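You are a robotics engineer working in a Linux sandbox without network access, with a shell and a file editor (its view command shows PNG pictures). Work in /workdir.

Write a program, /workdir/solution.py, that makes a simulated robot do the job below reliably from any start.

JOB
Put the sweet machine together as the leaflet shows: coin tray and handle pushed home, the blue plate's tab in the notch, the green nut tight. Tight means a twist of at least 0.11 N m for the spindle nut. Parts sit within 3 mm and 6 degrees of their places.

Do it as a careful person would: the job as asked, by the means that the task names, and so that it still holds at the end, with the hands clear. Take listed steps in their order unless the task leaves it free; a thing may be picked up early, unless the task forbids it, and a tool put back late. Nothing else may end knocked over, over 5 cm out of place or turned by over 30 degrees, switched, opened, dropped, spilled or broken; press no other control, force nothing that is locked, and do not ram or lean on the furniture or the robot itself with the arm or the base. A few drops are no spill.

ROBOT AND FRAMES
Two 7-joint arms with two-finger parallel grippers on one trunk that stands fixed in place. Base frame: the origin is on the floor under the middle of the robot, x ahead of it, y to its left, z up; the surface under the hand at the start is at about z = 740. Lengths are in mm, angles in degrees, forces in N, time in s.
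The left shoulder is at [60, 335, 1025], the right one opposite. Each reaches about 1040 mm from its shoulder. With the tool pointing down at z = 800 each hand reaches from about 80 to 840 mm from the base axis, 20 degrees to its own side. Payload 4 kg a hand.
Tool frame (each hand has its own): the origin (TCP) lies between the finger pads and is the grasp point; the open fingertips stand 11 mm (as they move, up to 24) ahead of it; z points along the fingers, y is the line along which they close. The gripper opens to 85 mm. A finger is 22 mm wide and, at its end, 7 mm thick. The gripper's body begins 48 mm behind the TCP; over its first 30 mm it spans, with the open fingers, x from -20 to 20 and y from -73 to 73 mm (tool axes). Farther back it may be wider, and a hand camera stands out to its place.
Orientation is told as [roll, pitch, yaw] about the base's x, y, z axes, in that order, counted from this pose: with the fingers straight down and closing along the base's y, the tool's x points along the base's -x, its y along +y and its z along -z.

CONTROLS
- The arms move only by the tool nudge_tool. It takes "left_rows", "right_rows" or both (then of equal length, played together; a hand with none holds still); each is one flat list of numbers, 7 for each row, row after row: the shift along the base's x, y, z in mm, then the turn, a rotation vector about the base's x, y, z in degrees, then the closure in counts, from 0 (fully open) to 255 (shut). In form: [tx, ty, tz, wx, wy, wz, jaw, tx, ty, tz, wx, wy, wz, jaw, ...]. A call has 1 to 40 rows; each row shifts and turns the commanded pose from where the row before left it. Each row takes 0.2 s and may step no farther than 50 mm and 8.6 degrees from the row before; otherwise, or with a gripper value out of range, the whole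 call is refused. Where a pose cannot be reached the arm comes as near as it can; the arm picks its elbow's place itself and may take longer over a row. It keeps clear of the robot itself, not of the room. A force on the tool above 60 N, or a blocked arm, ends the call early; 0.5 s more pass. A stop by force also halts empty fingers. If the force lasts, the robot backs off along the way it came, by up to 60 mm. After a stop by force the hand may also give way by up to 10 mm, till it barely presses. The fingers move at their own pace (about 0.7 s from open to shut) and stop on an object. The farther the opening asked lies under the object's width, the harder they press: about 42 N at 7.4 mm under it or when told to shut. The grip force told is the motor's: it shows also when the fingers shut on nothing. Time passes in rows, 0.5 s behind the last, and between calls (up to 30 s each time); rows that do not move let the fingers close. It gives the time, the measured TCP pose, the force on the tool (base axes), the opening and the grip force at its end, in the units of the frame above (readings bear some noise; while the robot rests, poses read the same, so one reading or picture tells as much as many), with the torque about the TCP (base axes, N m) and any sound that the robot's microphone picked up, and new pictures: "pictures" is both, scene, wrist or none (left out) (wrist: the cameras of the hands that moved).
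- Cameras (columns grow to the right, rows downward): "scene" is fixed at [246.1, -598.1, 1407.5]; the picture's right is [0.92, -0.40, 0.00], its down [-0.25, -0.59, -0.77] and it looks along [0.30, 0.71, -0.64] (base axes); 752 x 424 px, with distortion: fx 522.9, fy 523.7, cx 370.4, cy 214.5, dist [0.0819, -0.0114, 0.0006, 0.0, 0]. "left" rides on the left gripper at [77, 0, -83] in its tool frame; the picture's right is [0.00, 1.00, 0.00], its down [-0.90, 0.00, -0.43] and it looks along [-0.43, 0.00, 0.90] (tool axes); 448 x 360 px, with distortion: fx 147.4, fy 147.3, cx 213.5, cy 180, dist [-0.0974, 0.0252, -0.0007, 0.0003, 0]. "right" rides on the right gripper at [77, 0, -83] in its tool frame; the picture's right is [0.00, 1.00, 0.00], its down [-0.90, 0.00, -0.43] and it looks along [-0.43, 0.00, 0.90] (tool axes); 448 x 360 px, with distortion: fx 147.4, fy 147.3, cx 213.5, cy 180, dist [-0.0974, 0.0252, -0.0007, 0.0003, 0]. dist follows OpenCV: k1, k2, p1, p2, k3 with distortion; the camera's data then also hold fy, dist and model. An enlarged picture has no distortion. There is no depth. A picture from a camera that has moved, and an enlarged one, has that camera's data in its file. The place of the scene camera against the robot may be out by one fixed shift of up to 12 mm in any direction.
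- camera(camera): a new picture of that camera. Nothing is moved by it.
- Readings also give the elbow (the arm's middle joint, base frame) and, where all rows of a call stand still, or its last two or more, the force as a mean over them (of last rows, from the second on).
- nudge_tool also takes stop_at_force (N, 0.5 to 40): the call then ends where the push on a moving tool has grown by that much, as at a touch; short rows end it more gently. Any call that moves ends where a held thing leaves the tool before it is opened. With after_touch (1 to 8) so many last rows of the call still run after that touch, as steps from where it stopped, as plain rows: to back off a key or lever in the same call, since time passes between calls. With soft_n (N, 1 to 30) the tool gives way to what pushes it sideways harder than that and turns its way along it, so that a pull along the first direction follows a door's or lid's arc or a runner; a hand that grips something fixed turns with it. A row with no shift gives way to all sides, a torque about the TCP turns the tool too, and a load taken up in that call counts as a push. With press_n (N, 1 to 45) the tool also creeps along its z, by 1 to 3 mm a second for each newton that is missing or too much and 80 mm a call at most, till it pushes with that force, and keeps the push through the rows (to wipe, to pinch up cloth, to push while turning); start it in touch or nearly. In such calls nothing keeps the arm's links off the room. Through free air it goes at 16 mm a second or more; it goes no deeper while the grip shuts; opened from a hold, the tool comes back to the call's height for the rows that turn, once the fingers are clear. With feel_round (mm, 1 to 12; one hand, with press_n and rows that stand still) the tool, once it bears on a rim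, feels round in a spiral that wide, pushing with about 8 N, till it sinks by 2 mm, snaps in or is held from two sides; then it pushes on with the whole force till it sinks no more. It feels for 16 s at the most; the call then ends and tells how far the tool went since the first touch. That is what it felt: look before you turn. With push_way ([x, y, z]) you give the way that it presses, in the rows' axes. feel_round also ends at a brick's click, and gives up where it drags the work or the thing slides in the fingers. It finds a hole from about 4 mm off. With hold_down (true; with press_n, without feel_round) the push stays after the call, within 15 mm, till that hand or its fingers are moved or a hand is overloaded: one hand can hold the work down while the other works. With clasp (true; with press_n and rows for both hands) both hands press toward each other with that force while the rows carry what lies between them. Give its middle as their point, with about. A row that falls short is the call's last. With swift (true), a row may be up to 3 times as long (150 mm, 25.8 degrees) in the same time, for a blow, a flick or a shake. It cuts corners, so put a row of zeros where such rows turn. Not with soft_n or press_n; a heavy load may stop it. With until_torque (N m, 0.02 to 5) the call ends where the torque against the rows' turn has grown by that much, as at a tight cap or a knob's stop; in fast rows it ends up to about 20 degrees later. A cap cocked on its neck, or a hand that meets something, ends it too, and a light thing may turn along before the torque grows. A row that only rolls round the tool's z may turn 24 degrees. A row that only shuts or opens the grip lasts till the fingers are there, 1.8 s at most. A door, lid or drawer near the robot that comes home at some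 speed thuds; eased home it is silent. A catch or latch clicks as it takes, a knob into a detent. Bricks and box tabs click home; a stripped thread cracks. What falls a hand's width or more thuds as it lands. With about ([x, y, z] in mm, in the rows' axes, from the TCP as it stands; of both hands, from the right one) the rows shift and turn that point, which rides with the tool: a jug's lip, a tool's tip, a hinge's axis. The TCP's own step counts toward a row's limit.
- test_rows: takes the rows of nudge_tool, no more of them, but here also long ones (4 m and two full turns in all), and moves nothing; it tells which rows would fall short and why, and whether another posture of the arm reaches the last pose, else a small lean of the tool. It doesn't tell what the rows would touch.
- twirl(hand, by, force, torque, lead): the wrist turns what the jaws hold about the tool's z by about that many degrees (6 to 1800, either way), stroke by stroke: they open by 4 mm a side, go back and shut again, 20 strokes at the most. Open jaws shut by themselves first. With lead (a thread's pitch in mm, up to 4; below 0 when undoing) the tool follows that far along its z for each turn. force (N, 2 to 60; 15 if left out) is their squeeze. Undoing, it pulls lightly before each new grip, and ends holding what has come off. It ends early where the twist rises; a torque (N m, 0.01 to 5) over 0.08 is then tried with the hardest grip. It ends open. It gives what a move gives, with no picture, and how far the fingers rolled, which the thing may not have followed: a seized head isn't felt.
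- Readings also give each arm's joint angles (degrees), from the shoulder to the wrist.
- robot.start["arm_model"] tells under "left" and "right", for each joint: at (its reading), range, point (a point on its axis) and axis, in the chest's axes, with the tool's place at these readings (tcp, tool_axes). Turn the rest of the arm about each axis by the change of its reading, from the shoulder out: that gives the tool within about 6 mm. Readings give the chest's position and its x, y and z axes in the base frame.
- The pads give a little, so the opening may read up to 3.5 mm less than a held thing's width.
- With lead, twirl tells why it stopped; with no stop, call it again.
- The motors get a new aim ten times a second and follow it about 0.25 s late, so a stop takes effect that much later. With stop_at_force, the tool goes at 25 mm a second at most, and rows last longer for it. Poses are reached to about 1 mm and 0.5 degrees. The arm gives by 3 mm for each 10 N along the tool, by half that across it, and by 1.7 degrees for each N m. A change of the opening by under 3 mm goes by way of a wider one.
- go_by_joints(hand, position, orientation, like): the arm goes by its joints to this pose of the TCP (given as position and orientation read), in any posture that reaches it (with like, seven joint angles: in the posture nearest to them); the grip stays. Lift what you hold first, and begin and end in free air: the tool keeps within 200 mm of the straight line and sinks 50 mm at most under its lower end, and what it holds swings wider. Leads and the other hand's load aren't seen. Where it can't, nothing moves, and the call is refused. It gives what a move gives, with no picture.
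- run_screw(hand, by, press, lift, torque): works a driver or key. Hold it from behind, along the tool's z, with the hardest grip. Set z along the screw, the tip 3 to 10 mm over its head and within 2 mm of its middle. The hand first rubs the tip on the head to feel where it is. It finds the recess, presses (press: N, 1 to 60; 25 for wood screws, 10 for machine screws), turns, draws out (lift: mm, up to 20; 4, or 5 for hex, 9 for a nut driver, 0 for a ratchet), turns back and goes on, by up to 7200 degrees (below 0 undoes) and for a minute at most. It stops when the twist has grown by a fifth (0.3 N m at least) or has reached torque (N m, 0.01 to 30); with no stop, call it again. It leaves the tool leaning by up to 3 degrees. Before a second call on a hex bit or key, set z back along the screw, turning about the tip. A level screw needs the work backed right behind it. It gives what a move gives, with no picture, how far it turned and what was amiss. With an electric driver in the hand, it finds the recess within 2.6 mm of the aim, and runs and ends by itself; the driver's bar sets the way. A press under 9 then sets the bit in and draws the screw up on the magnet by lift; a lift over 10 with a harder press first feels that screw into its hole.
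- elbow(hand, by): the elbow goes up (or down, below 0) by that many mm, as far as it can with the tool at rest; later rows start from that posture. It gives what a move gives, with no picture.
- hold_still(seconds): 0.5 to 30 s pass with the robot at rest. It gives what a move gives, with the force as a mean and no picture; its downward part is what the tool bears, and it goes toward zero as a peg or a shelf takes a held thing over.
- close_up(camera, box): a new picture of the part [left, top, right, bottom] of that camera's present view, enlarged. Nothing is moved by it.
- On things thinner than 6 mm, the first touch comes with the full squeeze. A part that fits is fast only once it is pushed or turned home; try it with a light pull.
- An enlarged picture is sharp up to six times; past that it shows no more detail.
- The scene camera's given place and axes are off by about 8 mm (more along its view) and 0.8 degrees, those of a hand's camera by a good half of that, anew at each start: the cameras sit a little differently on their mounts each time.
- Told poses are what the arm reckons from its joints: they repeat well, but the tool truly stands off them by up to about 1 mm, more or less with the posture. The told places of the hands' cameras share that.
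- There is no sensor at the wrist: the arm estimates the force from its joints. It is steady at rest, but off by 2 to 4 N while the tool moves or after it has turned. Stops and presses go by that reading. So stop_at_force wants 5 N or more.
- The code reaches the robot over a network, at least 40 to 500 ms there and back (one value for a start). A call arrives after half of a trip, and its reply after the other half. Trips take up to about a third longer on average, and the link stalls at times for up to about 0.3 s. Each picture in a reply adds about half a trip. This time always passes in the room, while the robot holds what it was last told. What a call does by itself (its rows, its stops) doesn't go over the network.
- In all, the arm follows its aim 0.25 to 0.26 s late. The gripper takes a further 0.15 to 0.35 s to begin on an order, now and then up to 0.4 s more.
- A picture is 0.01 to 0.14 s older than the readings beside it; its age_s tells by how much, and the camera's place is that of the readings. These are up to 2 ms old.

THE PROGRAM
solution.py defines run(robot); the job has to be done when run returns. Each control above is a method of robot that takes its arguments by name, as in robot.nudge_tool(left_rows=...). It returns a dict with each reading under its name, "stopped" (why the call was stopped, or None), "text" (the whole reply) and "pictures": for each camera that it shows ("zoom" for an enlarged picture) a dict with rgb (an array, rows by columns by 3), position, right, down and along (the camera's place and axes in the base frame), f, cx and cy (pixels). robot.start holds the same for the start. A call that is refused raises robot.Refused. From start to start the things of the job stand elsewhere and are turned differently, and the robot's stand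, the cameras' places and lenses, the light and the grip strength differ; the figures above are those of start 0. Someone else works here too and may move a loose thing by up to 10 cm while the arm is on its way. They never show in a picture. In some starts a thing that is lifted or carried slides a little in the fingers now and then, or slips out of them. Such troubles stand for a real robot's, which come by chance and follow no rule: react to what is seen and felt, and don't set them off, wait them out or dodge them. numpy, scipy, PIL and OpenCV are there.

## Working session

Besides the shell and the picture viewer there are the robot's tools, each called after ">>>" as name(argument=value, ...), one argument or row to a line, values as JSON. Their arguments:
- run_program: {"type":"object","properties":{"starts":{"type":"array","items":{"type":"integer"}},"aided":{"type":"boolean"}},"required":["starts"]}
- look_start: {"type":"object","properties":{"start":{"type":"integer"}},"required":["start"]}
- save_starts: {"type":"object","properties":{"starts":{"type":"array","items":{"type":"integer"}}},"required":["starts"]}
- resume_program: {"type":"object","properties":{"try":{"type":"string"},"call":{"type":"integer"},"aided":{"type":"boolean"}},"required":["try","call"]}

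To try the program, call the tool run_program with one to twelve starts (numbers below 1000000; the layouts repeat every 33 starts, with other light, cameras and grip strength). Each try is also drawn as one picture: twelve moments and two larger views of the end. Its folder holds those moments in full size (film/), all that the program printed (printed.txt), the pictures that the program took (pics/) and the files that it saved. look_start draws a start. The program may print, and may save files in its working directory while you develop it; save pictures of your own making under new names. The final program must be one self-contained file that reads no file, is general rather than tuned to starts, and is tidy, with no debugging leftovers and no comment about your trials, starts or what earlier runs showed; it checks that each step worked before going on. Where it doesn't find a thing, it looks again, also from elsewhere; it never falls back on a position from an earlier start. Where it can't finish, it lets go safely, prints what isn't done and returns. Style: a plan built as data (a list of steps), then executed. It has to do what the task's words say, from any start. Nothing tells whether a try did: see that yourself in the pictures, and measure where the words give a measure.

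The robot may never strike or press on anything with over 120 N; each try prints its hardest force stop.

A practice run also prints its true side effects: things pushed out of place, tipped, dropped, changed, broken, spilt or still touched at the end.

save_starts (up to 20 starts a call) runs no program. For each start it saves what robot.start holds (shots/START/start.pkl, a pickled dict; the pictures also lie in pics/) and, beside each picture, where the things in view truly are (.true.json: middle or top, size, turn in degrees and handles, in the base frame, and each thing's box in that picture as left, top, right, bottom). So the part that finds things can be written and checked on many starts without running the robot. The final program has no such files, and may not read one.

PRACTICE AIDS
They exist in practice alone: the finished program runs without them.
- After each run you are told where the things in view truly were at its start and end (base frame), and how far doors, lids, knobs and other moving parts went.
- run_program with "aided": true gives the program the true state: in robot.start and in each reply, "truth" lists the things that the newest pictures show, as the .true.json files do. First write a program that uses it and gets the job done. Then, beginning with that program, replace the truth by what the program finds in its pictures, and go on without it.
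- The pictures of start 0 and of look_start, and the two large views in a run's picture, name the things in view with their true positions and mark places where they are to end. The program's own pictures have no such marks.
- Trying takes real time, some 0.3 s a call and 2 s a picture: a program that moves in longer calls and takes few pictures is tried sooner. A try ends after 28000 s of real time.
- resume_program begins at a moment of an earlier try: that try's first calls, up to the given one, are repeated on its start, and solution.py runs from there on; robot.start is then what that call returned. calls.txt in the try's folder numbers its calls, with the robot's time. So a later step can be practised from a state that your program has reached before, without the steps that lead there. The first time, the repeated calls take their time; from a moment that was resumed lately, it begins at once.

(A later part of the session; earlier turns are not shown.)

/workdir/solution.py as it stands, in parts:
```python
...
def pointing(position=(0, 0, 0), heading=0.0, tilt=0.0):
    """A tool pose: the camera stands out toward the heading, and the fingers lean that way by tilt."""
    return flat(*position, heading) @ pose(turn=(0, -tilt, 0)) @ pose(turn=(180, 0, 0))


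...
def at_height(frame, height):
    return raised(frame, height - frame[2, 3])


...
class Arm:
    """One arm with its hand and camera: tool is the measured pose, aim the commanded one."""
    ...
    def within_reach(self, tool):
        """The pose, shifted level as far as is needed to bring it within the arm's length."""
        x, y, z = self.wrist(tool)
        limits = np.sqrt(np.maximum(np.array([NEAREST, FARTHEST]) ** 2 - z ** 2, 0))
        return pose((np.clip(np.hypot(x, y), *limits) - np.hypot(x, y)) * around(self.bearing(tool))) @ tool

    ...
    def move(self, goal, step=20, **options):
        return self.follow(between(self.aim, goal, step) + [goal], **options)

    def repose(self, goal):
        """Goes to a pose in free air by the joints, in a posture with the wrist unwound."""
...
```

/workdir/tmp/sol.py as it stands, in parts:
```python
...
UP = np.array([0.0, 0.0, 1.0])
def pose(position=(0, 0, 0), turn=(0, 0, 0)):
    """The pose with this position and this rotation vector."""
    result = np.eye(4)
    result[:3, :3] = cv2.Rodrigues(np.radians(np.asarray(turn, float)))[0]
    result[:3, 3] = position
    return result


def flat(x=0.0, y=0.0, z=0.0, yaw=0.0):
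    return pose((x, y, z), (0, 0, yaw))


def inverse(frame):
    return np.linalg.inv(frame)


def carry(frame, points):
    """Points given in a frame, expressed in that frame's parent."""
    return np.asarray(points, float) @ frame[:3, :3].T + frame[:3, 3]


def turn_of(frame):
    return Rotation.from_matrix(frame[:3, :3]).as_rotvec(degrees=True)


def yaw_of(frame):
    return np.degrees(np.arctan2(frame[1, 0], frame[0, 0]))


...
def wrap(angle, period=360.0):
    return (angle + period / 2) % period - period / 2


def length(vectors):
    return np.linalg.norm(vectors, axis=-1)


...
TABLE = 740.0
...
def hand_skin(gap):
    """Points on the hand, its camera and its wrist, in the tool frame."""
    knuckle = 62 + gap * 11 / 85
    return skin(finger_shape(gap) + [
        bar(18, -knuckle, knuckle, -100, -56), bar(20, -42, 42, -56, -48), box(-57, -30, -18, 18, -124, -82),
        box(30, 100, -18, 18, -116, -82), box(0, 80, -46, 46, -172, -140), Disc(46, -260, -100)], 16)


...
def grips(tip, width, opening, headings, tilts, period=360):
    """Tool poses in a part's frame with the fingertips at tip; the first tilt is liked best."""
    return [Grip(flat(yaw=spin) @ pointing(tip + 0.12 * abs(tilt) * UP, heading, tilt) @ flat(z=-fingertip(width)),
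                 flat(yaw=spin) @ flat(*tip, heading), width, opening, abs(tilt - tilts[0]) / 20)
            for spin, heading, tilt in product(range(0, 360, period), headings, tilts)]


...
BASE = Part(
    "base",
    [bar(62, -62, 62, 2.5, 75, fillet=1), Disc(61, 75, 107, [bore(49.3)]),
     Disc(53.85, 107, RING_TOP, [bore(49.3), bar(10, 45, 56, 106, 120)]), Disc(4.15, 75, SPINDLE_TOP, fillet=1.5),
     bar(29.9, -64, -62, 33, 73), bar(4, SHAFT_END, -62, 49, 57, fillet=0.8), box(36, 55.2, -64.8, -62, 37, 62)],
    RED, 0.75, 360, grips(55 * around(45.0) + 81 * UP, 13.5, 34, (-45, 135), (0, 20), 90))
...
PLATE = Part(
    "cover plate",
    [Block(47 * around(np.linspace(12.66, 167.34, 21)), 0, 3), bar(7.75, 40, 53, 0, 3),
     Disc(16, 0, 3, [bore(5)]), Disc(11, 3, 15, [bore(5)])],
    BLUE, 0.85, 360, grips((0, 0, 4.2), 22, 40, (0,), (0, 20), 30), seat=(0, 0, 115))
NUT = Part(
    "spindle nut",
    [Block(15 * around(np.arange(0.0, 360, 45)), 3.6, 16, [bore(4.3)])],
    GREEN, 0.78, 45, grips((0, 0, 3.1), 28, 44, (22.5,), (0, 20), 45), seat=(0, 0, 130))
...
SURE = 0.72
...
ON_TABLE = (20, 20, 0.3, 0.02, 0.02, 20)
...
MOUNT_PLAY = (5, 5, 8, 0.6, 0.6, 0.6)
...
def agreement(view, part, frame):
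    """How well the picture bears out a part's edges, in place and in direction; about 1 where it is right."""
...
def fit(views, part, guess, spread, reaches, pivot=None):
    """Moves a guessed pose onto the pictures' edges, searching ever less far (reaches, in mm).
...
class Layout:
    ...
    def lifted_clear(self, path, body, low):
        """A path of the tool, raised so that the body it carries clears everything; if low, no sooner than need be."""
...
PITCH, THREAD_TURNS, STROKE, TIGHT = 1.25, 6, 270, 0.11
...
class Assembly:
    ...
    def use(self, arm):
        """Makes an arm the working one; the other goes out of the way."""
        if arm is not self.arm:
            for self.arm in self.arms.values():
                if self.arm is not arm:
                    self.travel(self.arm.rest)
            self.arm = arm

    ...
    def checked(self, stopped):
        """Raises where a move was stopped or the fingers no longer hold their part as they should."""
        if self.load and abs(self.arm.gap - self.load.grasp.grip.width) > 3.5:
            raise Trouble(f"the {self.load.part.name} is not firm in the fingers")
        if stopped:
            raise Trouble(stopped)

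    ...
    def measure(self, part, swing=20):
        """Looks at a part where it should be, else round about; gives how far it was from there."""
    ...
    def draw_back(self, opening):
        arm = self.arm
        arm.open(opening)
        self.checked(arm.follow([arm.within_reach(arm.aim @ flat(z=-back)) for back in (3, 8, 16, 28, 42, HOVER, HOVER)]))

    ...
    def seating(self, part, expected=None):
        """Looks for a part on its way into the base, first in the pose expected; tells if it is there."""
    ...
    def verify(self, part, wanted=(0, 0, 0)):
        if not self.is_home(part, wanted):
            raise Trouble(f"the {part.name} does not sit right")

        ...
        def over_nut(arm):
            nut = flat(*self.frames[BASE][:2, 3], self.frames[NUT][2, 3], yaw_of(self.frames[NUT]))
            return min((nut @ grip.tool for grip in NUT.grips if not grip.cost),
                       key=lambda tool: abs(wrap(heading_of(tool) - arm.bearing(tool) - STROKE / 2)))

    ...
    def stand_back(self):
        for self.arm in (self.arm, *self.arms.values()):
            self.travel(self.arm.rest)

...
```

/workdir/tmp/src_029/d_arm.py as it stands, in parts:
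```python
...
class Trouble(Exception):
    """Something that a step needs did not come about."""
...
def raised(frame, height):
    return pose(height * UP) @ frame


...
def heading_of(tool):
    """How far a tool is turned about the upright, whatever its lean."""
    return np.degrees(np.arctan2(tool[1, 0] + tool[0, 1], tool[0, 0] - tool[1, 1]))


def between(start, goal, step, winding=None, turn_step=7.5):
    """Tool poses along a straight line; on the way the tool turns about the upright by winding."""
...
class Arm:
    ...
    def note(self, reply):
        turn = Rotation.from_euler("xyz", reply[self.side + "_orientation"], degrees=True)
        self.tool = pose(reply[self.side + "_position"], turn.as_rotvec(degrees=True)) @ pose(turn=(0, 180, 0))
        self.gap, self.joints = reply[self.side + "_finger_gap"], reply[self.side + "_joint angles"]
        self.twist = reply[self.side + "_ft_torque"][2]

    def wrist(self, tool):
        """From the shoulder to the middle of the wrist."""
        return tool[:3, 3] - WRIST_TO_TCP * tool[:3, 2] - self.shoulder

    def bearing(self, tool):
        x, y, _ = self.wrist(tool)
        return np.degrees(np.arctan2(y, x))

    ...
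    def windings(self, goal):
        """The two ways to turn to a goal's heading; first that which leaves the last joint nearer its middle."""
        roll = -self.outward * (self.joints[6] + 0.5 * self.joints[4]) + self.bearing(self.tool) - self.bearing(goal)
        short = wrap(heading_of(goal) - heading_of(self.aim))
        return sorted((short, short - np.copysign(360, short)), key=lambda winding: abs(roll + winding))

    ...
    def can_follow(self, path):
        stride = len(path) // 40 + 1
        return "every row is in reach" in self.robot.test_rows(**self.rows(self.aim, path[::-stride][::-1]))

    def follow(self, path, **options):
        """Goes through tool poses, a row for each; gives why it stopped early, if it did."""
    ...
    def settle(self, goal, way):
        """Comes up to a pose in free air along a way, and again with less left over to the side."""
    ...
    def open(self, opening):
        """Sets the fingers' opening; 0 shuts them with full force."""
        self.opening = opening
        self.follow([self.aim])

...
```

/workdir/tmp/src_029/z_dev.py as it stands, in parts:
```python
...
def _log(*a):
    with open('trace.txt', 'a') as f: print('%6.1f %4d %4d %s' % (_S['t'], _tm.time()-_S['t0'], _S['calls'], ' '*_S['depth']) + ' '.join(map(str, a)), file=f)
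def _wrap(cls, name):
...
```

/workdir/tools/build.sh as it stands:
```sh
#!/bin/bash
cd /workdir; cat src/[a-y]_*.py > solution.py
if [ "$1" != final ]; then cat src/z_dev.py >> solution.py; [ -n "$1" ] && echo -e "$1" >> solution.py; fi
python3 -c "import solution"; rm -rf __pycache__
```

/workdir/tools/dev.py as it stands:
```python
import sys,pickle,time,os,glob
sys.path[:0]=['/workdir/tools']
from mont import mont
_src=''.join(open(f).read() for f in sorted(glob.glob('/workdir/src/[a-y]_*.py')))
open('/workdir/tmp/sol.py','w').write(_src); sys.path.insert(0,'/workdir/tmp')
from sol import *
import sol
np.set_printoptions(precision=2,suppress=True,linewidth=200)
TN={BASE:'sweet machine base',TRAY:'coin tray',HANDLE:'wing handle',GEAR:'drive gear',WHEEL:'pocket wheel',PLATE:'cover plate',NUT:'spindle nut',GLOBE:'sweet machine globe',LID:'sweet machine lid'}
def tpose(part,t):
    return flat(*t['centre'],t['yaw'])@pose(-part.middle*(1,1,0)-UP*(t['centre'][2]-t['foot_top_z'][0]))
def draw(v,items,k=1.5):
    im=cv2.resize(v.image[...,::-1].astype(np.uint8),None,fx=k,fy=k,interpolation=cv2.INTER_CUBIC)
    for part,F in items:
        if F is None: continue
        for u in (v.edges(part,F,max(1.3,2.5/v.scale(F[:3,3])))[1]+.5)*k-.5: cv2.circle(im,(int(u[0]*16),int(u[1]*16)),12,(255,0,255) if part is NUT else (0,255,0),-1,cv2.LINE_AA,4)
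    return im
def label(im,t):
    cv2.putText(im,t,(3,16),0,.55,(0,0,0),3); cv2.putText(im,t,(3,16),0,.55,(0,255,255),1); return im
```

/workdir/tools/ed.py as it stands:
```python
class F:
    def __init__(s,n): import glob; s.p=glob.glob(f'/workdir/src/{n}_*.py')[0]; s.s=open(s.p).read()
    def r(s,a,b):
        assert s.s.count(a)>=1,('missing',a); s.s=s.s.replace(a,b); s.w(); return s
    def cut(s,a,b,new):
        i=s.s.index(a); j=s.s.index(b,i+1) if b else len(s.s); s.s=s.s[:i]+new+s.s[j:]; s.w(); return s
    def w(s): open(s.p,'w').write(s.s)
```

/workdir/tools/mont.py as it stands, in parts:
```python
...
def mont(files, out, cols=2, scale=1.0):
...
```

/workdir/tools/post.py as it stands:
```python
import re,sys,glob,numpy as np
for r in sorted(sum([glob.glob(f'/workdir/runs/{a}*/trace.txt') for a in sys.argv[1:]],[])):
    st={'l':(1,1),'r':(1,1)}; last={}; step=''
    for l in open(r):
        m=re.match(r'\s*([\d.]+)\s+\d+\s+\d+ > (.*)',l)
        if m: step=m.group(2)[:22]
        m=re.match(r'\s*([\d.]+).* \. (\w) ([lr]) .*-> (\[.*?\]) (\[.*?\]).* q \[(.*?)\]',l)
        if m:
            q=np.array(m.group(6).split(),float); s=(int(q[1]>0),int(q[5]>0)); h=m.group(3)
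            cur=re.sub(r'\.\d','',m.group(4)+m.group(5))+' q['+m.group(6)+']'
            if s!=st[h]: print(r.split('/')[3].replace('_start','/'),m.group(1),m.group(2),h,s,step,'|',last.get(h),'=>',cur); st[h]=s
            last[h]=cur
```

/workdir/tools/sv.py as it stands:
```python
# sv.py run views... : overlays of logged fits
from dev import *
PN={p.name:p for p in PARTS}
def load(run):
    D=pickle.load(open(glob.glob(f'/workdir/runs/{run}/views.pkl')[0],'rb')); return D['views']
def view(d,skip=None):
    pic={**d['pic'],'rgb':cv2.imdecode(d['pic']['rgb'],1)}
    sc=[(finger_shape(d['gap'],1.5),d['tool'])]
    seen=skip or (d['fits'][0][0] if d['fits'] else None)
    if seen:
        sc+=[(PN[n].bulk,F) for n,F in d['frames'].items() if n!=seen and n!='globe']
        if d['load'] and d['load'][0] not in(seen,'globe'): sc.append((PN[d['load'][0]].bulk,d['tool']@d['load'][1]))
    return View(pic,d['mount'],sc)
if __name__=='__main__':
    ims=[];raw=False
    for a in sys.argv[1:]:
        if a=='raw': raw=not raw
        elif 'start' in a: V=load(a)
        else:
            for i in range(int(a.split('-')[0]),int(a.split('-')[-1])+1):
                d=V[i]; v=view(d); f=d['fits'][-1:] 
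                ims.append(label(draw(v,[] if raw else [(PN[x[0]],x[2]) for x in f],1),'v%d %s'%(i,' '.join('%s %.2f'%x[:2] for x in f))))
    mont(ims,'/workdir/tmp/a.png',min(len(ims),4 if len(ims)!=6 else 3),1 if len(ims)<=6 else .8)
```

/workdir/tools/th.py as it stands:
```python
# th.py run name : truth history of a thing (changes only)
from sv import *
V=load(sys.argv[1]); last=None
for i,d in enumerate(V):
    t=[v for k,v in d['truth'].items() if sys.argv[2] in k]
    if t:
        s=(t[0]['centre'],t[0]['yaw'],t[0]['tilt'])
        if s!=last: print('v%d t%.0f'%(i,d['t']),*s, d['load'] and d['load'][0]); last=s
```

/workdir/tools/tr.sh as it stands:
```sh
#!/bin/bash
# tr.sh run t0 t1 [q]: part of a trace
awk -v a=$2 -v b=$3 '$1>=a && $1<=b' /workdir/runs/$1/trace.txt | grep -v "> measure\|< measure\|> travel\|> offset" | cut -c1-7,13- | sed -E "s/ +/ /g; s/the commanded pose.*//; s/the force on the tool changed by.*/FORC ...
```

```bash
cd /workdir/tools && python3 post.py 029 030 | grep -v calibrate | cut -c1-220 | head -24; grep -n "go_by_joints" ../runs/030_start11/calls.txt | cut -c1-200 | head; sed -n '165,172p' ../runs/030_start11/calls.txt | cut -c1-120
```

```text
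029/13 150.2 n l (1, 0) fit_part coin tray | [458 5 822][-0 38 179] q[91 48 50 120 -48 4 -12] => [456 4 802][-0 38 179] q[88 49 45 120 -48 -0 -12]
029/13 155.2 n l (1, 1) recover | [456 4 778][0 38 -179] q[85 51 40 120 -49 -5 -14] => [456 4 833][0 38 -179] q[94 48 54 120 -47 6 -13]
029/13 193.8 n l (1, 0) fit_part coin tray | [455 7 802][-0 37 -179] q[88 49 46 120 -35 1 -26] => [455 6 767][-0 37 -179] q[84 52 40 120 -35 -5 -28]
029/13 214.7 n l (1, 1) fit_part coin tray | [593 29 775][0 36 178] q[61 52 31 106 -25 -2 -19] => [670 26 773][0 37 178] q[53 56 30 92 -23 5 -18]
029/13 703.6 n l (0, 1) recover | [600 150 1050][0 19 -179] q[37 24 23 80 -4 59 -17] => [400 330 1050][0 15 -179] q[30 -7 26 114 4 58 -5]
029/13 706.2 n l (1, 1) recover | [400 330 1050][0 15 -179] q[30 -7 26 114 4 58 -5] => [470 491 1010][0 0 -179] q[8 23 42 90 -16 73 37]
029/13 712.7 n r (0, 1) recover | [598 -129 1050][-0 19 179] q[10 26 -23 78 22 62 -38] => [399 -290 1050][-0 15 179] q[-12 -5 -18 112 -0 57 -6]
029/13 715.9 n r (1, 1) recover | [399 -290 1050][-0 15 179] q[-12 -5 -18 112 -0 57 -6] => [369 19 1019][-0 10 179] q[26 23 -40 89 25 70 -72]
029/13 733.3 n l (0, 1) recover | [600 150 1050][0 20 -179] q[44 25 34 81 -10 59 -12] => [401 331 1050][0 15 -179] q[42 -8 37 114 7 58 -8]
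029/13 735.9 n l (1, 1) recover | [401 331 1050][0 15 -179] q[42 -8 37 114 7 58 -8] => [470 491 1010][-0 0 -179] q[14 25 52 90 -20 75 41]
029/13 742.4 n r (0, 1) recover | [598 -130 1050][-0 20 179] q[6 27 -31 78 26 63 -41] => [398 -290 1050][-0 15 179] q[-21 -5 -26 112 -1 57 -5]
029/13 745.5 n r (1, 1) recover | [398 -290 1050][-0 15 179] q[-21 -5 -26 112 -1 57 -5] => [369 19 1020][0 10 179] q[23 25 -45 89 28 71 -74]
029/13 762.9 n l (0, 1) recover | [601 150 1050][0 19 -179] q[52 27 48 81 -19 60 -5] => [400 331 1050][0 15 -179] q[60 -12 51 114 13 59 -14]
029/13 765.8 n l (1, 1) recover | [400 331 1050][0 15 -179] q[60 -12 51 114 13 59 -14] => [471 491 1009][-0 0 -179] q[19 28 62 90 -26 77 47]
029/13 772.3 n r (0, 1) recover | [598 -130 1049][-0 20 179] q[1 29 -39 78 31 64 -44] => [398 -290 1049][-0 15 179] q[-31 -6 -35 112 -2 57 -4]
029/13 775.5 n r (1, 1) recover | [398 -290 1049][-0 15 179] q[-31 -6 -35 112 -2 57 -4] => [368 18 1019][-0 10 179] q[20 26 -50 89 31 72 -77]
029/15 226.8 n r (1, 0) fit_part coin tray | [543 -201 800][0 38 151] q[67 51 48 120 -10 4 -57] => [544 -201 765][0 38 150] q[65 55 45 119 -12 -0 -58]
029/15 230.2 n r (1, 1) fit_part coin tray | [544 -200 765][0 38 150] q[65 55 45 120 -12 -0 -58] => [544 -201 777][0 38 150] q[66 54 46 120 -11 1 -58]
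029/2 259.9 n l (1, 0) fit_part coin tray | [462 80 821][0 0 179] q[43 38 18 99 -16 45 -18] => [453 78 821][0 37 179] q[82 41 43 131 -14 -9 -38]
029/2 272.9 n l (1, 1) fit_part coin tray | [453 78 778][0 38 179] q[77 48 37 132 -15 -17 -40] => [566 -46 823][0 38 -129] q[77 75 68 58 -27 72 -84]
029/2 281.5 n l (1, 0) recover | [566 -46 823][0 38 -129] q[77 75 68 58 -27 72 -84] => [475 67 796][0 38 -179] q[76 45 37 127 -22 -12 -31]
029/2 294.0 n l (1, 1) recover | [474 67 824][0 36 -179] q[77 41 41 126 -21 -4 -29] => [593 -14 844][-0 30 -129] q[71 69 65 61 -30 71 -75]
029/4 203.6 n r (1, 0) fit_part coin tray | [514 -114 778][-0 37 -56] q[-6 59 -21 80 -17 61 126] => [558 103 821][-0 37 157] q[36 66 -49 70 -94 -81 59]
029/4 684.2 n l (1, 0) keep_home coin tray | [621 40 896][-0 20 114] q[20 41 -2 78 -18 48 56] => [509 106 841][-0 29 163] q[40 30 13 124 -21 -2 7]
595:595 1043.1 s go_by_joints
165 241.2 s nudge_tool
166 242.8 s nudge_tool
167 243.0 s test_rows
168 243.5 s test_rows
169 246.9 s nudge_tool
170 247.2 s test_rows
171 252.4 s nudge_tool
172 255.5 s nudge_tool
```

```bash
cd /workdir/tools && ./tr.sh 030_start11 600 945 q | sed -E "s/\{[^}]*\}//" | grep -E "STROKE|TROUBLE|FIT|n l (1[5-9]|[2-4][0-9]) " | cut -c1-190 | head -70
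```

```text
 605 385 FIT v129 base 1.18 [664.4 -1 740.5] y-86.4 l0 n3 TRUE d[0.4 -0.6] y-87 l0 z740
 605 386 FIT v130 spindle nut 1.16 [664.4 -1 878.7] y3.4 l1.3 n1 TRUE d[0.4 0] y-42 l0 z878
 611.6 388 . n l 22 [21.5 -6.6 -22] -> [660 1.1 935.3] [0.2 -0.5 -64.5] e [-1 0.2 -0.3] F [-1 -3 -0] Tz -0.08 g 44 0 q [19 67 -60 25 -126 -98 23] 
 611.6 389 FIT v131 base 1.14 [664.2 -0.8 740.5] y-86.4 l0.1 n3 TRUE d[0.2 -0.4] y-87 l0 z740
 611.6 390 FIT v132 spindle nut 1.08 [664.2 -0.8 878.6] y3.4 l0.8 n1 TRUE d[0.2 0.2] y-42 l0 z878
 626.3 396 . n l 19 [-0.2 0.6 -1.9]  -> [664.1 -1.2 904.6] [-0.3 -0.3 140.3] e [-0.1 -0.4 1.5] F [2 -1 4] Tz -0.01 g 27.7 30 q [19 75 -88 25 -98 -103 175] [('left hand out of reach, approac
 629.8 398 STROKE 158 relief -0.01 True
 644 403 . n l 19 [0.1 0.4 -1]  -> [664.5 -1.2 904.6] [0.6 0.3 138.6] e [0.3 -0.4 0.6] F [5 2 1] Tz -0.05 g 27.7 30 q [18 78 -101 27 -86 -106 176] [('left hand out of reach, approached as f
 647.9 405 STROKE 339 relief 0.00 True
 661.5 410 . n l 19 [0 0.1 -1.1]  -> [664.1 -1.2 904.1] [-0.3 0.3 137.7] e [-0.1 -0.4 0.7] F [6 -2 2] Tz 0.09 g 27.7 30 q [18 78 -101 28 -86 -106 176] [('left hand out of reach, approached 
 665.5 412 STROKE 520 relief 0.06 True
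 680.1 418 . n l 19 [0.4 0.3 -1.1]  -> [664.2 -1.7 903.2] [-0.3 0.6 137.4] e [-0 -0.9 0.4] F [7 -1 2] Tz -0.02 g 27.7 31 q [18 78 -100 28 -87 -105 176] [('left hand out of reach, approached
 684 420 STROKE 701 relief 0.04 True
 697.7 425 . n l 19 [-0.3 0.1 -0.6]  -> [664 -1.1 902.3] [0.2 0.5 137.8] e [-0.2 -0.3 0.2] F [5 -1 -2] Tz 0 g 27.7 31 q [18 78 -102 28 -86 -106 176] [('left hand out of reach, approached as
 701.1 427 STROKE 880 relief 0.03 True
 716.6 433 . n l 19 [0.4 0.3 -0.8]  -> [664 -1.6 901.7] [-0.3 0.2 137.5] e [-0.2 -0.8 0.2] F [3 -2 1] Tz -0.02 g 27.7 30 q [18 78 -100 28 -87 -105 176] [('left hand out of reach, approached
 720.4 435 STROKE 1060 relief 0.00 True
 733.4 440 . n l 19 [-0.2 -0 -0.9]  -> [663.9 -1.2 901] [0.3 0.6 137.7] e [-0.3 -0.4 0.1] F [2 -1 1] Tz 0.02 g 27.7 31 q [17 78 -100 29 -88 -105 176] [('left hand out of reach, approached a
 737.7 442 STROKE 1240 relief 0.04 True
 751.2 447 . n l 19 [0.1 -0.4 -0.7]  -> [664.3 -1.6 900.5] [-0.1 0.4 137.7] e [0.1 -0.8 0.2] F [6 -3 0] Tz 0.11 g 27.7 31 q [18 77 -97 28 -90 -104 176] [('left hand out of reach, approached
 755.1 449 STROKE 1420 relief -0.02 True
 771.5 455 . n l 19 [-0.2 -0.2 -1.6]  -> [664 -1 900.7] [0.2 0.3 137.7] e [-0.2 -0.2 1.1] F [4 -3 3] Tz 0.1 g 27.7 31 q [18 77 -98 28 -90 -104 176] [('left hand out of reach, approached as 
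 775.3 457 STROKE 1600 relief 0.02 True
 788.5 462 . n l 19 [0.2 0.1 -1.6]  -> [664.3 -1.4 900] [0 0.4 137.7] e [0.1 -0.6 1] F [4 -0 6] Tz 0.21 g 27.7 31 q [18 78 -101 28 -86 -105 176] [('left hand out of reach, approached as far
 792 464 STROKE 1780 relief 0.00 True
 807.3 470 . n l 19 [0.8 -0.4 -0.7]  -> [664.4 -1.8 898.4] [-0.3 0.5 137.5] e [0.2 -1 0] F [1 1 1] Tz 0.16 g 27.7 31 q [18 78 -101 29 -86 -105 176] [('left hand out of reach, approached as 
 811.1 472 STROKE 1960 relief 0.04 True
 829.3 477 . n l 40 [-0.3 0.2 -0.7]  -> [663.6 -1.1 898.4] [0.2 0.5 137.1] e [-0.6 -0.3 0.3] F [4 -1 -0] Tz 0.14 g 27.7 31 q [17 78 -99 29 -88 -104 176] 
 837.9 478 . n l 40 [0 0 -0.1]  -> [653.4 12.8 904.9] [-0.9 5.2 127.8] e [-10.8 13.6 6.9] F [14 -14 20] Tz 0.05 g 28 31 q [9 79 -104 47 -87 -102 176] 
 842 480 STROKE 2150 relief 0.19 True
 858.6 487 TROUBLE the nut does not come tight
 866.2 491 . n l 20 [-169.3 475 6] -> [478.4 503.4 1002.6] [-3.2 -1 -174.6] e [8.4 13.4 -7.4] F [-0 -1 2] Tz -0.02 g 44 0 q [-62 49 -86 86 -129 -92 152] 
 869.8 495 FIT v134 base 1.07 [686.1 29 740.2] y-178.2 l0 n3 TRUE d[10.8 10] y-88 l0 z740
 869.8 495 FIT v134 base 1.01 [686 29 740.2] y-88.3 l0 n1 TRUE d[2 0.8] y-88 l0 z740
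 869.8 496 FIT v135 lid 1.06 [638.4 -158.2 740.2] y-0.5 l0 n1 TRUE d[1.4 0.8] y74 l0 z740
 882.7 502 FIT v137 base 1.04 [684.3 29 740.7] y2.4 l0 n3 TRUE d[9.7 -8] y-88 l0 z740
 882.7 502 FIT v137 base 1.01 [684.2 29.1 740.8] y-87.5 l0 n1 TRUE d[0.3 0.7] y-88 l0 z740
 882.7 503 FIT v138 globe 0.88 [669.9 161.8 738.2] y4.1 l0 n1 TRUE d[1 -0.2] y5 l0 z740
 891.6 505 . n l 19 [187.6 -147.7 -135] -> [685.1 45.9 928.1] [-3.2 -1.1 -60] e [7.5 13.6 -6.9] F [-2 -3 2] Tz -0.09 g 44 0 q [17 68 -46 19 -141 -99 28] 
 891.6 506 FIT v139 base 1.16 [683.7 29 740.6] y-87.6 l0 n3 TRUE d[-0.3 0.6] y-88 l0 z740
 891.6 507 FIT v140 spindle nut 0.40 [683.6 29 878.3] y8.3 l1.2 n1 TRUE d[-0.4 -0] y-37 l0 z870
 891.6 508 FIT v141 spindle nut 1.16 [683.6 29 871.2] y-81.6 l0.7 n1 TRUE d[-0.4 -0] y-37 l0 z870
 891.6 508 FIT v141 spindle nut 1.16 [683.6 29 871.2] y-81.6 l0.7 n1 TRUE d[-0.4 -0] y-37 l0 z870
 891.6 508 FIT v141 spindle nut 1.16 [683.6 29 871.2] y-81.6 l0.7 n1 TRUE d[-0.4 -0] y-37 l0 z870
 891.6 508 FIT v141 spindle nut 1.16 [683.6 29 871.2] y-81.6 l0.7 n1 TRUE d[-0.4 -0] y-37 l0 z870
 896.1 509 TROUBLE stopped in row 9 (left hand): FORCE
 903.7 513 . n l 20 [-204.3 434.3 48.7] -> [470.8 488.6 1010] [0.2 0 -179.8] e [0.8 -1.4 0] F [1 3 -1] Tz 0.01 g 44 0 q [-64 50 -92 87 -130 -93 155] 
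 907.2 517 FIT v143 base 1.15 [686.2 29.1 740.2] y-178.2 l0 n3 TRUE d[10.9 10.1] y-88 l0 z740
 907.2 517 FIT v143 base 1.09 [686.1 29.1 740.3] y-88.2 l0 n1 TRUE d[2.1 0.8] y-88 l0 z740
 907.2 518 FIT v144 lid 1.05 [638.5 -158.2 740.2] y-0.4 l0 n1 TRUE d[1.5 0.8] y74 l0 z740
 919.5 524 FIT v146 globe 0.87 [667.9 161.4 740] y0.2 l0 n1 TRUE d[-1.1 -0.6] y5 l0 z740
 927.8 526 . n l 20 [190.1 -148 -142.5] -> [681.1 30.6 927] [0.4 -0.1 -59.7] e [1 -1.4 -0.5] F [0 0 -0] Tz -0.06 g 44.5 0 q [19 67 -45 22 -139 -97 25] 
 927.8 527 FIT v147 base 1.12 [683.4 29.1 740.6] y-87.7 l0 n3 TRUE d[-0.6 0.7] y-88 l0 z740
 927.8 528 FIT v148 spindle nut 1.12 [683.4 28.9 871.1] y-82 l0.4 n1 TRUE d[-0.6 -0.1] y-37 l0 z870
 938.5 533 . n l 40 [-0.4 0.1 0.7]  -> [683.5 28.7 897.7] [0.2 0 -65.7] e [0.1 -0.4 -0.3] F [-2 -0 1] Tz 0.14 g 27.7 31 q [18 68 -46 26 -138 -93 29] row 5 (left hand): the torque grew by t
 941.8 535 STROKE 2158 relief 0.53 True
 944.6 538 FIT v149 base 1.14 [683.4 28.9 740.6] y-87.8 l0 n3 TRUE d[-0.6 0.6] y-88 l0 z740
 944.6 539 FIT v150 spindle nut 1.14 [683.4 28.9 871.2] y-88 l0.5 n1 TRUE d[-0.6 -0.1] y-43 l0 z870
 944.6 540 FIT v151 base 1.14 [683.5 29 740.6] y-87.7 l0 n3 TRUE d[-0.5 0.6] y-88 l0 z740
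 944.6 541 FIT v152 cover plate 0.98 [683.4 28.9 855.1] y-88.2 l1.4 n1 TRUE d[0.1 0.4] y-89 l2 z853
```

```bash
cd /workdir && grep -E "^ ?837.9|^ ?626.3" runs/030_start11/trace.txt | sed -E 's/.* q \[/q[/' | cut -c1-420; cat > tmp/x.py <<'EOF'

def run(robot):
    import pickle
    side='left'
    class R:
        Refused=robot.Refused
        start={**robot.start,'pictures':robot.camera(camera=side)['pictures']}
        def __getattr__(s,n): return getattr(robot,n)
    arm=Arm(R(),side)
    def show(t): print(t,np.round(arm.tool[:3,3]),np.round(arm.joints))
    show('start')
    print(arm.move(arm.within_reach(at_height(arm.aim,1070)),35)); show('up')
    goal=pointing((600,335,1120),0,50)
    try:
        arm.repose(goal); show('direct')
    except robot.Refused as e:
        print('refused',e)
        print(arm.move(goal,35)); show('nudged')
        arm.repose(goal); show('reposed')
    print(arm.move(arm.rest,35)); show('rest')
EOF
cat src/[a-y]_*.py tmp/x.py > solution.py
```

```text
q[19 75 -88 25 -98 -103 175]  [('left hand out of reach, approached as far as the arm can', 'row 12 (row 12: joint 7 at its end (1 is at the shoulder); short by 0.0 mm and 9.0 degrees)')]
q[9 79 -104 47 -87 -102 176]  
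```

>>> resume_program(
  try="030_start11",
  call=159,
)

```text
start 11: the program ran to its end; ended at 241 s after 4 calls; force stops 0; side effects: none; picture: runs/031_start11/film.png
truly, at the start (base frame, mm): sweet machine base middle [655.0, -2.0, 813.0], turned -87.0 degrees; coin tray middle [486.0, -69.0, 753.0], turned 155.0 degrees; wing handle middle [359.0, -65.0, 748.0], turned -71.0 degrees; drive gear middle [376.0, 99.0, 749.0], turned -113.0 degrees; pocket wheel middle [491.0, 69.0, 751.0], turned -80.0 degrees; cover plate middle [497.0, -228.0, 747.0], turned -104.0 degrees; sweet machine globe middle [670.0, 151.0, 790.0], turned 5.0 degrees; sweet machine lid middle [637.0, -159.0, 761.0], turned 74.0 degrees; spindle nut middle [355.0, -137.0, 748.0], turned -42.0 degrees; square post middle [540.0, 280.0, 841.0], turned -90.0 degrees; square post middle [620.0, 280.0, 841.0], turned -90.0 degrees; brass thumb nut middle [435.0, 250.0, 748.0], turned 90.0 degrees; small soy sauce bottle middle [585.0, -360.0, 801.0], turned 3.0 degrees; brass thumb nut middle [400.0, 310.0, 748.0], turned 90.0 degrees; bottle cap middle [482.0, -380.0, 749.0], turned 90.0 degrees; post block middle [580.0, 280.0, 754.0], turned -90.0 degrees
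truly, at the end (base frame, mm): sweet machine base middle [655.0, -2.0, 813.0], turned -87.0 degrees; coin tray middle [632.0, -2.0, 758.0], turned -87.0 degrees; wing handle middle [585.0, -6.0, 792.0], turned -87.0 degrees; drive gear middle [376.0, 99.0, 749.0], turned -113.0 degrees; pocket wheel middle [499.0, 113.0, 751.0], turned -80.0 degrees; cover plate middle [497.0, -228.0, 747.0], turned -104.0 degrees; sweet machine globe middle [670.0, 151.0, 790.0], turned 5.0 degrees; sweet machine lid middle [637.0, -159.0, 761.0], turned 74.0 degrees; spindle nut middle [355.0, -137.0, 748.0], turned -42.0 degrees; small cooking oil bottle middle [585.0, -435.0, 801.0], turned -16.0 degrees; bottle cap middle [482.0, -500.0, 749.0], turned 90.0 degrees; bottle cap middle [494.0, -440.0, 749.0], turned 90.0 degrees; bottle cap middle [494.0, -560.0, 749.0], turned 90.0 degrees; small soy sauce bottle middle [585.0, -360.0, 801.0], turned 3.0 degrees; bottle cap middle [482.0, -380.0, 749.0], turned 90.0 degrees; square post middle [540.0, 280.0, 841.0], turned -90.0 degrees
start [494. -11. 846.] [  27.   44.  -38.  104. -103.  -51.   65.]
None
up [ 494.  -11. 1070.] [  19.   28.  -50.   84. -128.  -72.   98.]
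direct [ 600.  335. 1120.] [  3.   2.   4. 112.  -4.  16.   4.]
None
rest [ 469.  490. 1010.] [-15.  20.   9.  90.  -3.  71.  25.]
```

```bash
cd /workdir/tools && awk '$1>=829 && $1<=862' ../runs/030_start11/trace.txt | grep " n l " | cut -c1-7,18- | sed -E 's/ +/ /g' | cut -c1-330; grep -h "out of reach" ../runs/02[6-9]*/trace.txt ../runs/030*/trace.txt | wc -l;  grep -c "out of reach" ../runs/02[6-9]*/trace.txt ../runs/030*/trace.txt | grep -v ":0"
```

```text
 829.3 . n l 40 [-0.3 0.2 -0.7] {'until_torque': 0.35} -> [663.6 -1.1 898.4] [0.2 0.5 137.1] e [-0.6 -0.3 0.3] F [4 -1 -0] Tz 0.14 g 27.7 31 q [17 78 -99 29 -88 -104 176] 
 837.9 . n l 40 [0.0 0.0 -0.1] {'until_torque': 0.35} -> [653.4 12.8 904.9] [-0.9 5.2 127.8] e [-10.8 13.6 6.9] F [14 -14 20] Tz 0.05 g 28.0 31 q [9 79 -104 47 -87 -102 176] 
 839.8 . n l 6 [0.0 0.0 0.0] -> [653.3 16.1 903.1] [-0.7 5.1 127.8] e [-0.1 3.3 -1.8] F [12 -14 22] Tz 0.11 g 28.0 31 q [8 78 -100 47 -91 -101 176] 
 842.0 . n l 1 [0.0 0.0 0.0] -> [654.6 13.9 901.7] [-0.6 5.2 127.8] e [1.2 1.1 -3.2] F [2 -1 0] Tz -0.08 g 44.0 0 q [8 78 -100 47 -92 -100 176] 
 845.9 . n l 14 [0.0 0.0 0.0] -> [641.9 11.7 895.4] [0.7 -7.6 -53.2] e [-11.5 -1.1 -9.5] F [-11 -15 13] Tz -0.5 g 45.9 2 q [11 57 -44 55 -144 -72 6] 
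 848.1 . n l 8 [10.8 -13.6 -6.8] -> [650.6 -4.4 891.9] [0.0 -2.7 -53.2] e [-13.6 -3.6 -6.2] F [-14 -15 14] Tz -0.24 g 46.5 1 q [17 63 -43 40 -143 -83 10] 
 850.4 . n l 8 [13.6 3.6 6.2] -> [661.5 -0.9 897.6] [-0.9 -2.4 -53.3] e [-2.7 -0.1 -0.5] F [-19 -13 15] Tz -0.39 g 46.8 3 q [18 65 -43 34 -144 -87 13] 
 852.2 . n l 6 [2.7 0.1 0.5] -> [667.0 -0.3 894.0] [-0.6 -2.5 -52.2] e [2.8 0.5 -4.1] F [-11 -14 12] Tz -0.03 g 47.6 6 q [18 65 -42 33 -143 -87 12] 
 853.8 . n l 1 [0.0 0.0 0.0] -> [661.6 -3.1 889.4] [-1.8 -2.1 -51.4] e [-5.4 -2.8 -4.6] F [-20 -16 5] Tz 0.59 g 8.7 31 q [18 66 -43 33 -144 -87 12] 
 856.6 . n l 1 [0.0 0.0 0.0] -> [649.1 -11.1 882.1] [-3.3 -1.2 -48.9] e [-17.9 -10.8 -11.9] F [-6 -9 -1] Tz 0.04 g 42.3 0 q [18 66 -43 34 -145 -87 8] [('left hand out of reach, approached as far as the arm can', "row 1 (row 1: the arm can't take that pose from this posture; short by 0.0 mm and 5.0 degrees)")]
 858.6 . n l 7 [-9.0 5.0 55.0] -> [666.8 18.5 941.0] [-3.0 -1.2 -48.8] e [8.8 13.8 -8.0] F [0 -3 1] Tz -0.14 g 44.0 0 q [19 65 -44 24 -144 -97 14] 
 859.5 . n l 1 [0.0 0.0 0.0] -> [666.8 18.5 940.6] [-3.0 -1.1 -48.8] e [8.8 13.8 -8.4] F [0 -4 2] Tz -0.13 g 44.0 0 q [19 65 -44 24 -144 -97 14] 
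 861.5 . n l 7 [-18.7 10.3 55.0] -> [648.3 28.5 996.6] [-3.0 -1.2 -48.8] e [9.0 13.5 -7.4] F [0 -4 2] Tz -0.07 g 44.0 0 q [18 60 -45 24 -144 -102 13] 
17
../runs/028_start1/trace.txt:1
../runs/030_start11/trace.txt:16
```

```bash
cd /workdir/tools && ./tr.sh 030_start12 45 125 | grep -E "MOUNT|TROUBLE|calibrate|plate" | head; python3 th.py 030_start12 "cover plate" | head -5
```

```text
 52.1 38 MOUNT [-3.87 0.58 -0.59 -0.00 0.00 0.79 -1.69 -0.90 3.21 0.08 0.79 -0.46]
 52.1 38 > calibrate right
 76.4 58 MOUNT [-0.68 -1.22 0.09 0.00 -0.00 0.80 0.61 -1.27 -0.65 -0.33 0.27 -0.73]
 76.4 58 TROUBLE the right camera's views of the cover plate disagree
 84.1 68 FIT v29 cover plate 1.08 [451.3 -198.6 737.9] y-91.9 l0 n3 TRUE d[3 -0.2] y-92 l0 z740
 101.6 79 > calibrate right
v0 t12 [467.0, -199.0, 747.0] -92.0 0 None
v85 t354 [665.0, -113.0, 918.0] -118.0 0 cover plate
v86 t354 [664.0, -113.0, 918.0] -118.0 0 cover plate
v87 t359 [715.0, -139.0, 896.0] -118.0 0 cover plate
v88 t367 [715.0, -138.0, 870.0] -118.0 1 cover plate
```

```bash
cd /workdir/tools && cat > q.py <<'EOF'
from sv import *
V=load('030_start12')
idx=[i for i,d in enumerate(V) if 52.2<d['t']<76.5]; print(idx)
vs=[view(V[i],'cover plate') for i in idx]; F=V[idx[0]]['frames']['cover plate']
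fr,ch=fit(vs,PLATE,F,ON_TABLE+MOUNT_PLAY,(12, 10, 8, 6, 4, 3, 2, 1.3, 0.8, 0.5, 0.5)); print(ch)
ims=[]
for v in vs:
    v.camera=v.camera@pose(ch[6:9],ch[9:]); ims.append(label(draw(v,[(PLATE,fr)],1),'%.2f'%agreement(v,PLATE,fr)))
mont(ims,'/workdir/tmp/a.png',3,1)
EOF
python3 q.py; grep MOUNT ../runs/030_start12/trace.txt | cut -c1-120
```

```text
[18, 19, 20, 21, 22, 23]
[-0.68 -1.22  0.09  0.   -0.    0.8   0.61 -1.27 -0.65 -0.33  0.27 -0.73]
  52.1   52   38    MOUNT [-3.87 0.58 -0.59 -0.00 0.00 0.79 -1.69 -0.90 3.21 0.08 0.79 -0.46]
  76.4   66   58    MOUNT [-0.68 -1.22 0.09 0.00 -0.00 0.80 0.61 -1.27 -0.65 -0.33 0.27 -0.73]
 130.5  124   99    MOUNT [-1.23 -0.70 0.13 0.00 -0.00 0.87 0.15 -1.32 -0.67 -0.37 0.38 -0.76]
```

View /workdir/tmp/a.png

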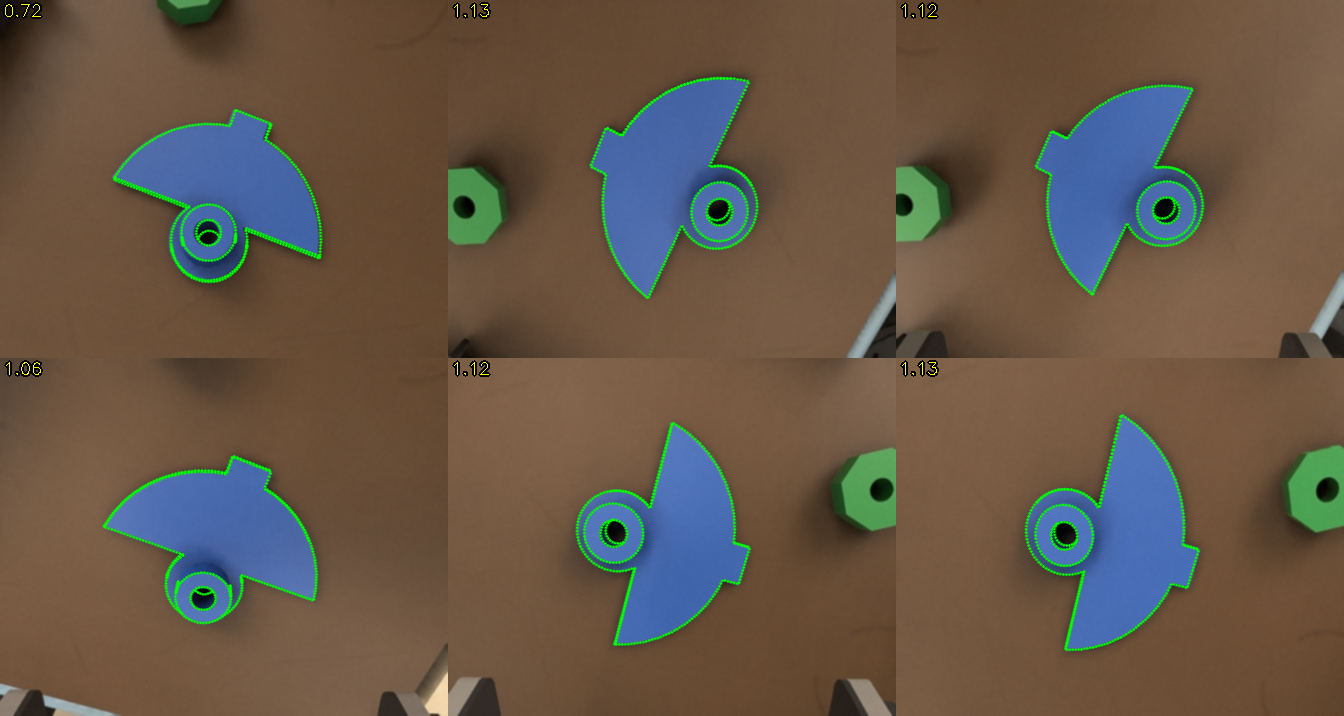

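```bash
cd /workdir/tools && cat > /tmp/e.py <<'EOF'
from ed import F
d=F('d')
d.r('''        self.rest = pointing((470, 490 * self.outward, 1010))
''','''        self.rest = pointing((470, 490 * self.outward, 1010))
''')
d.r('''        self.twist = reply[self.side + "_ft_torque"][2]
''','''        self.twist, self.roll = reply[self.side + "_ft_torque"][2], self.outward * self.joints[6]
''')
d.r('''            astray = length(self.tool[:3, 3] - piece[-1][:3, 3]) > 25 or length(turn_of(inverse(self.tool) @ piece[-1])) > 8
''','''            left_over = inverse(self.tool) @ piece[-1]
            astray = "out of reach" in reply["text"] or length(left_over[:3, 3]) > 15 or length(turn_of(left_over)) > 6
''')
d.cut('    def repose(','    def settle(','''    def is_wound(self):
        return max(abs(self.joints[2]), abs(self.joints[4])) > 75

    def unwind(self):
        """Goes up into free air and stretches the wrist there, so that all joints can come back to their middles."""
        high = at_height(self.aim, max(TABLE + 330, self.aim[2, 3]))
        self.follow([self.within_reach(tool) for tool in between(self.aim, high, 25)])
        self.note(self.robot.go_by_joints(hand=self.side, position=[650, 335 * self.outward, 1125],
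                                          orientation=[0, 50, 180], like=[0, 10, 0, 105, 0, 20, 0]))
        self.aim = self.tool

''')
f=F('f')
f.cut('    def travel(','    def checked(','''    def way_to(self, goal):
        """A path up, across and down to a tool pose that the arm can follow from its posture, if there is one."""
        arm, step = self.arm, 22 if self.load else 35
        goal, body = arm.within_reach(goal), hand_skin(round(max(arm.opening, arm.gap)))
        if self.load:
            body = np.vstack([body, carry(self.load.held, self.load.part.skin)])
        for winding in arm.windings(goal):
            across = self.layout.lifted_clear([arm.aim] + between(arm.aim, goal, step, winding), body, bool(self.load))
            path = [arm.within_reach(tool) for ends in pairwise([arm.aim, *across, goal, goal])
                    for tool in between(*ends, 1.3 * step)]
            if arm.can_follow(path):
                return path
        return None

    def travel(self, goal):
        """Goes through free air to a tool pose, unwinding the arm first where it needs that."""
        arm = self.arm
        if length(arm.aim[:3, 3] - arm.tool[:3, 3]) > 3:
            arm.aim = arm.tool
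        path = self.way_to(goal) if self.load or not arm.is_wound() else None
        if not path:
            arm.unwind()
            path = self.way_to(goal)
        self.checked(arm.follow(path) if path else "the arm finds no way to go")

''')
f.r('if min(agreement(view, part, frame) for view in views) < SURE:','if min(agreement(view, part, frame) for view in views) < 0.5:')
f.r('PITCH, THREAD_TURNS, STROKE, TIGHT = 1.25, 6, 270, 0.11','PITCH, THREAD_TURNS, TIGHT = 1.25, 6, 0.11\nROLL_LIMIT = 155')
f.cut('    def tighten(','    def stand_back(','''    def over_nut(self, arm):
        """The tool's pose on the nut's flats that leaves the most room to screw it down."""
        nut = flat(*self.frames[BASE][:2, 3], self.frames[NUT][2, 3], yaw_of(self.frames[NUT]))
        return min((nut @ grip.tool for grip in NUT.grips if not grip.cost),
                   key=lambda tool: abs(wrap(heading_of(tool) - arm.bearing(tool) - 110)))

    def sunk(self, angle=0.0):
        """How far the nut has gone down its thread once it is turned on by an angle."""
        return PITCH * min((self.screwed + angle) / 360, THREAD_TURNS)

    def stroke(self, top):
        """Turns the nut on as far as the wrist or the nut goes; tells if it stopped and bore the twist.

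        The twist is read from how much the torque drops as the fingers open, which is free of the reading's drift.
        """
        arm, grip = self.arm, NUT.grips[0]
        arm.settle(raised(top, -self.sunk()), -UP)
        arm.open(0)
        if abs(arm.gap - grip.width) > 3.5:
            raise Trouble("the nut is not between the fingers")
        free, most, angles = 360 * THREAD_TURNS - 90 - self.screwed, ROLL_LIMIT - arm.roll, [0.0]
        while angles[-1] < most:
            angles.append(min(most, angles[-1] + (15 if angles[-1] < free else 2)))
        press = 0 if self.screwed else 1.5
        stopped = arm.follow([raised(top, -self.sunk(angle) - press) @ flat(yaw=angle) for angle in angles],
                             until_torque=0.7 if free > most else 0.35)
        if stopped:
            arm.follow([arm.aim @ flat(yaw=angle) for angle in (0.5, 1, 1.5, 2, 2, 2)])
        twist = arm.twist
        arm.open(grip.opening)
        self.screwed += wrap(heading_of(top) - heading_of(arm.aim) - most / 2) + most / 2
        _log('STROKE %.0f relief %.2f' % (self.screwed, twist - arm.twist), bool(stopped))
        if length((arm.tool - top)[:2, 3]) > 4:
            raise Trouble("the hand has strayed from the nut")
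        return bool(stopped) and twist - arm.twist > 2.5 * TIGHT

    def tighten(self):
        """Screws the nut down, stroke by stroke, till it is tight."""
        self.use(min(self.arms.values(), key=lambda arm: length(arm.wrist(self.over_nut(arm))) - 10 * (arm is self.arm)))
        arm = self.arm
        arm.opening = NUT.grips[0].opening
        self.travel(raised(self.over_nut(arm), 30))
        if self.measure(BASE) > 8 or not self.seating(NUT, self.frames[NUT]):
            raise Trouble("the nut is not where it was")
        self.checked(arm.move(self.over_nut(arm), 5, stop_at_force=14))
        top, before = raised(self.over_nut(arm), self.sunk()), self.screwed
        for number in count(1):
            if self.stroke(top @ flat(yaw=heading_of(top) - heading_of(arm.aim))):
                break
            if number == 25 or self.screwed - before > 360 * (THREAD_TURNS + 2):
                raise Trouble("the nut does not come tight")
            back = NUT.period * ((ROLL_LIMIT + arm.roll) // NUT.period)
            self.checked(arm.follow([arm.aim @ flat(yaw=-angle) for angle in np.linspace(0, back, 15)]))
        self.draw_back(arm.opening)
        self.verify(NUT)
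        self.verify(PLATE)

''')
z=F('z'); z.r("'tool_at','seat')","'tool_at','seat','way_to','over_nut','sunk','loose')").r("for _n in ('best_stand',): _wrap(Layout, _n)","_wrap(Layout, 'best_stand'); _wrap(Arm, 'unwind')")
EOF
PYTHONPATH=.:$PYTHONPATH python3 /tmp/e.py && cd .. && tools/build.sh; grep -n "windings" -A5 src/d_arm.py | head -8; tail -40 runs/030_start11/trace.txt | grep -E "stand_back|n [lr]|g [lr]" | cut -c1-150 | tail -4
```

```text
79:    def windings(self, goal):
80-        """The two ways to turn to a goal's heading; first that which leaves the last joint nearer its middle."""
81-        roll = -self.outward * (self.joints[6] + 0.5 * self.joints[4]) + self.bearing(self.tool) - self.bearing(goal)
82-        short = wrap(heading_of(goal) - heading_of(self.aim))
83-        return sorted((short, short - np.copysign(360, short)), key=lambda winding: abs(roll + winding))
84-
1045.4  909  598 > stand_back
1051.5  911  600     . n l 20 [-43.3 467.9 164.6]  -> [469.3 490.5 1009.9] [-0.4 0.0 -179.9] e [-0.7 0.5 -0.1] F [1 7 2] Tz 0.13 g 84.8 0 q [-8 20 18 
1053.0  912  602     . n r 4 [0.0 0.0 0.0]  -> [468.0 -491.5 1007.4] [0.0 0.2 -180.0] e [-2.0 -1.5 -2.6] F [-2 -2 -1] Tz 0.18 g 85.1 0 q [-36 21 -20 8
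1054.5  913  604     . n l 4 [0.0 0.0 0.0]  -> [469.4 490.2 1009.9] [-0.4 0.1 -179.9] e [-0.6 0.2 -0.1] F [0 8 1] Tz 0.1 g 84.8 0 q [-8 20 18 90 -6 71
```

```bash
cd /workdir/tools && cat > /tmp/e.py <<'EOF'
from ed import F
F('f').r('self.draw_back(load.grasp.grip.opening if load else arm.opening)','self.draw_back(load.grasp.grip.opening if load else arm.opening or NUT.grips[0].opening)')
EOF
PYTHONPATH=.:$PYTHONPATH python3 /tmp/e.py && cd .. && tools/build.sh
```

```text
(no output)
```

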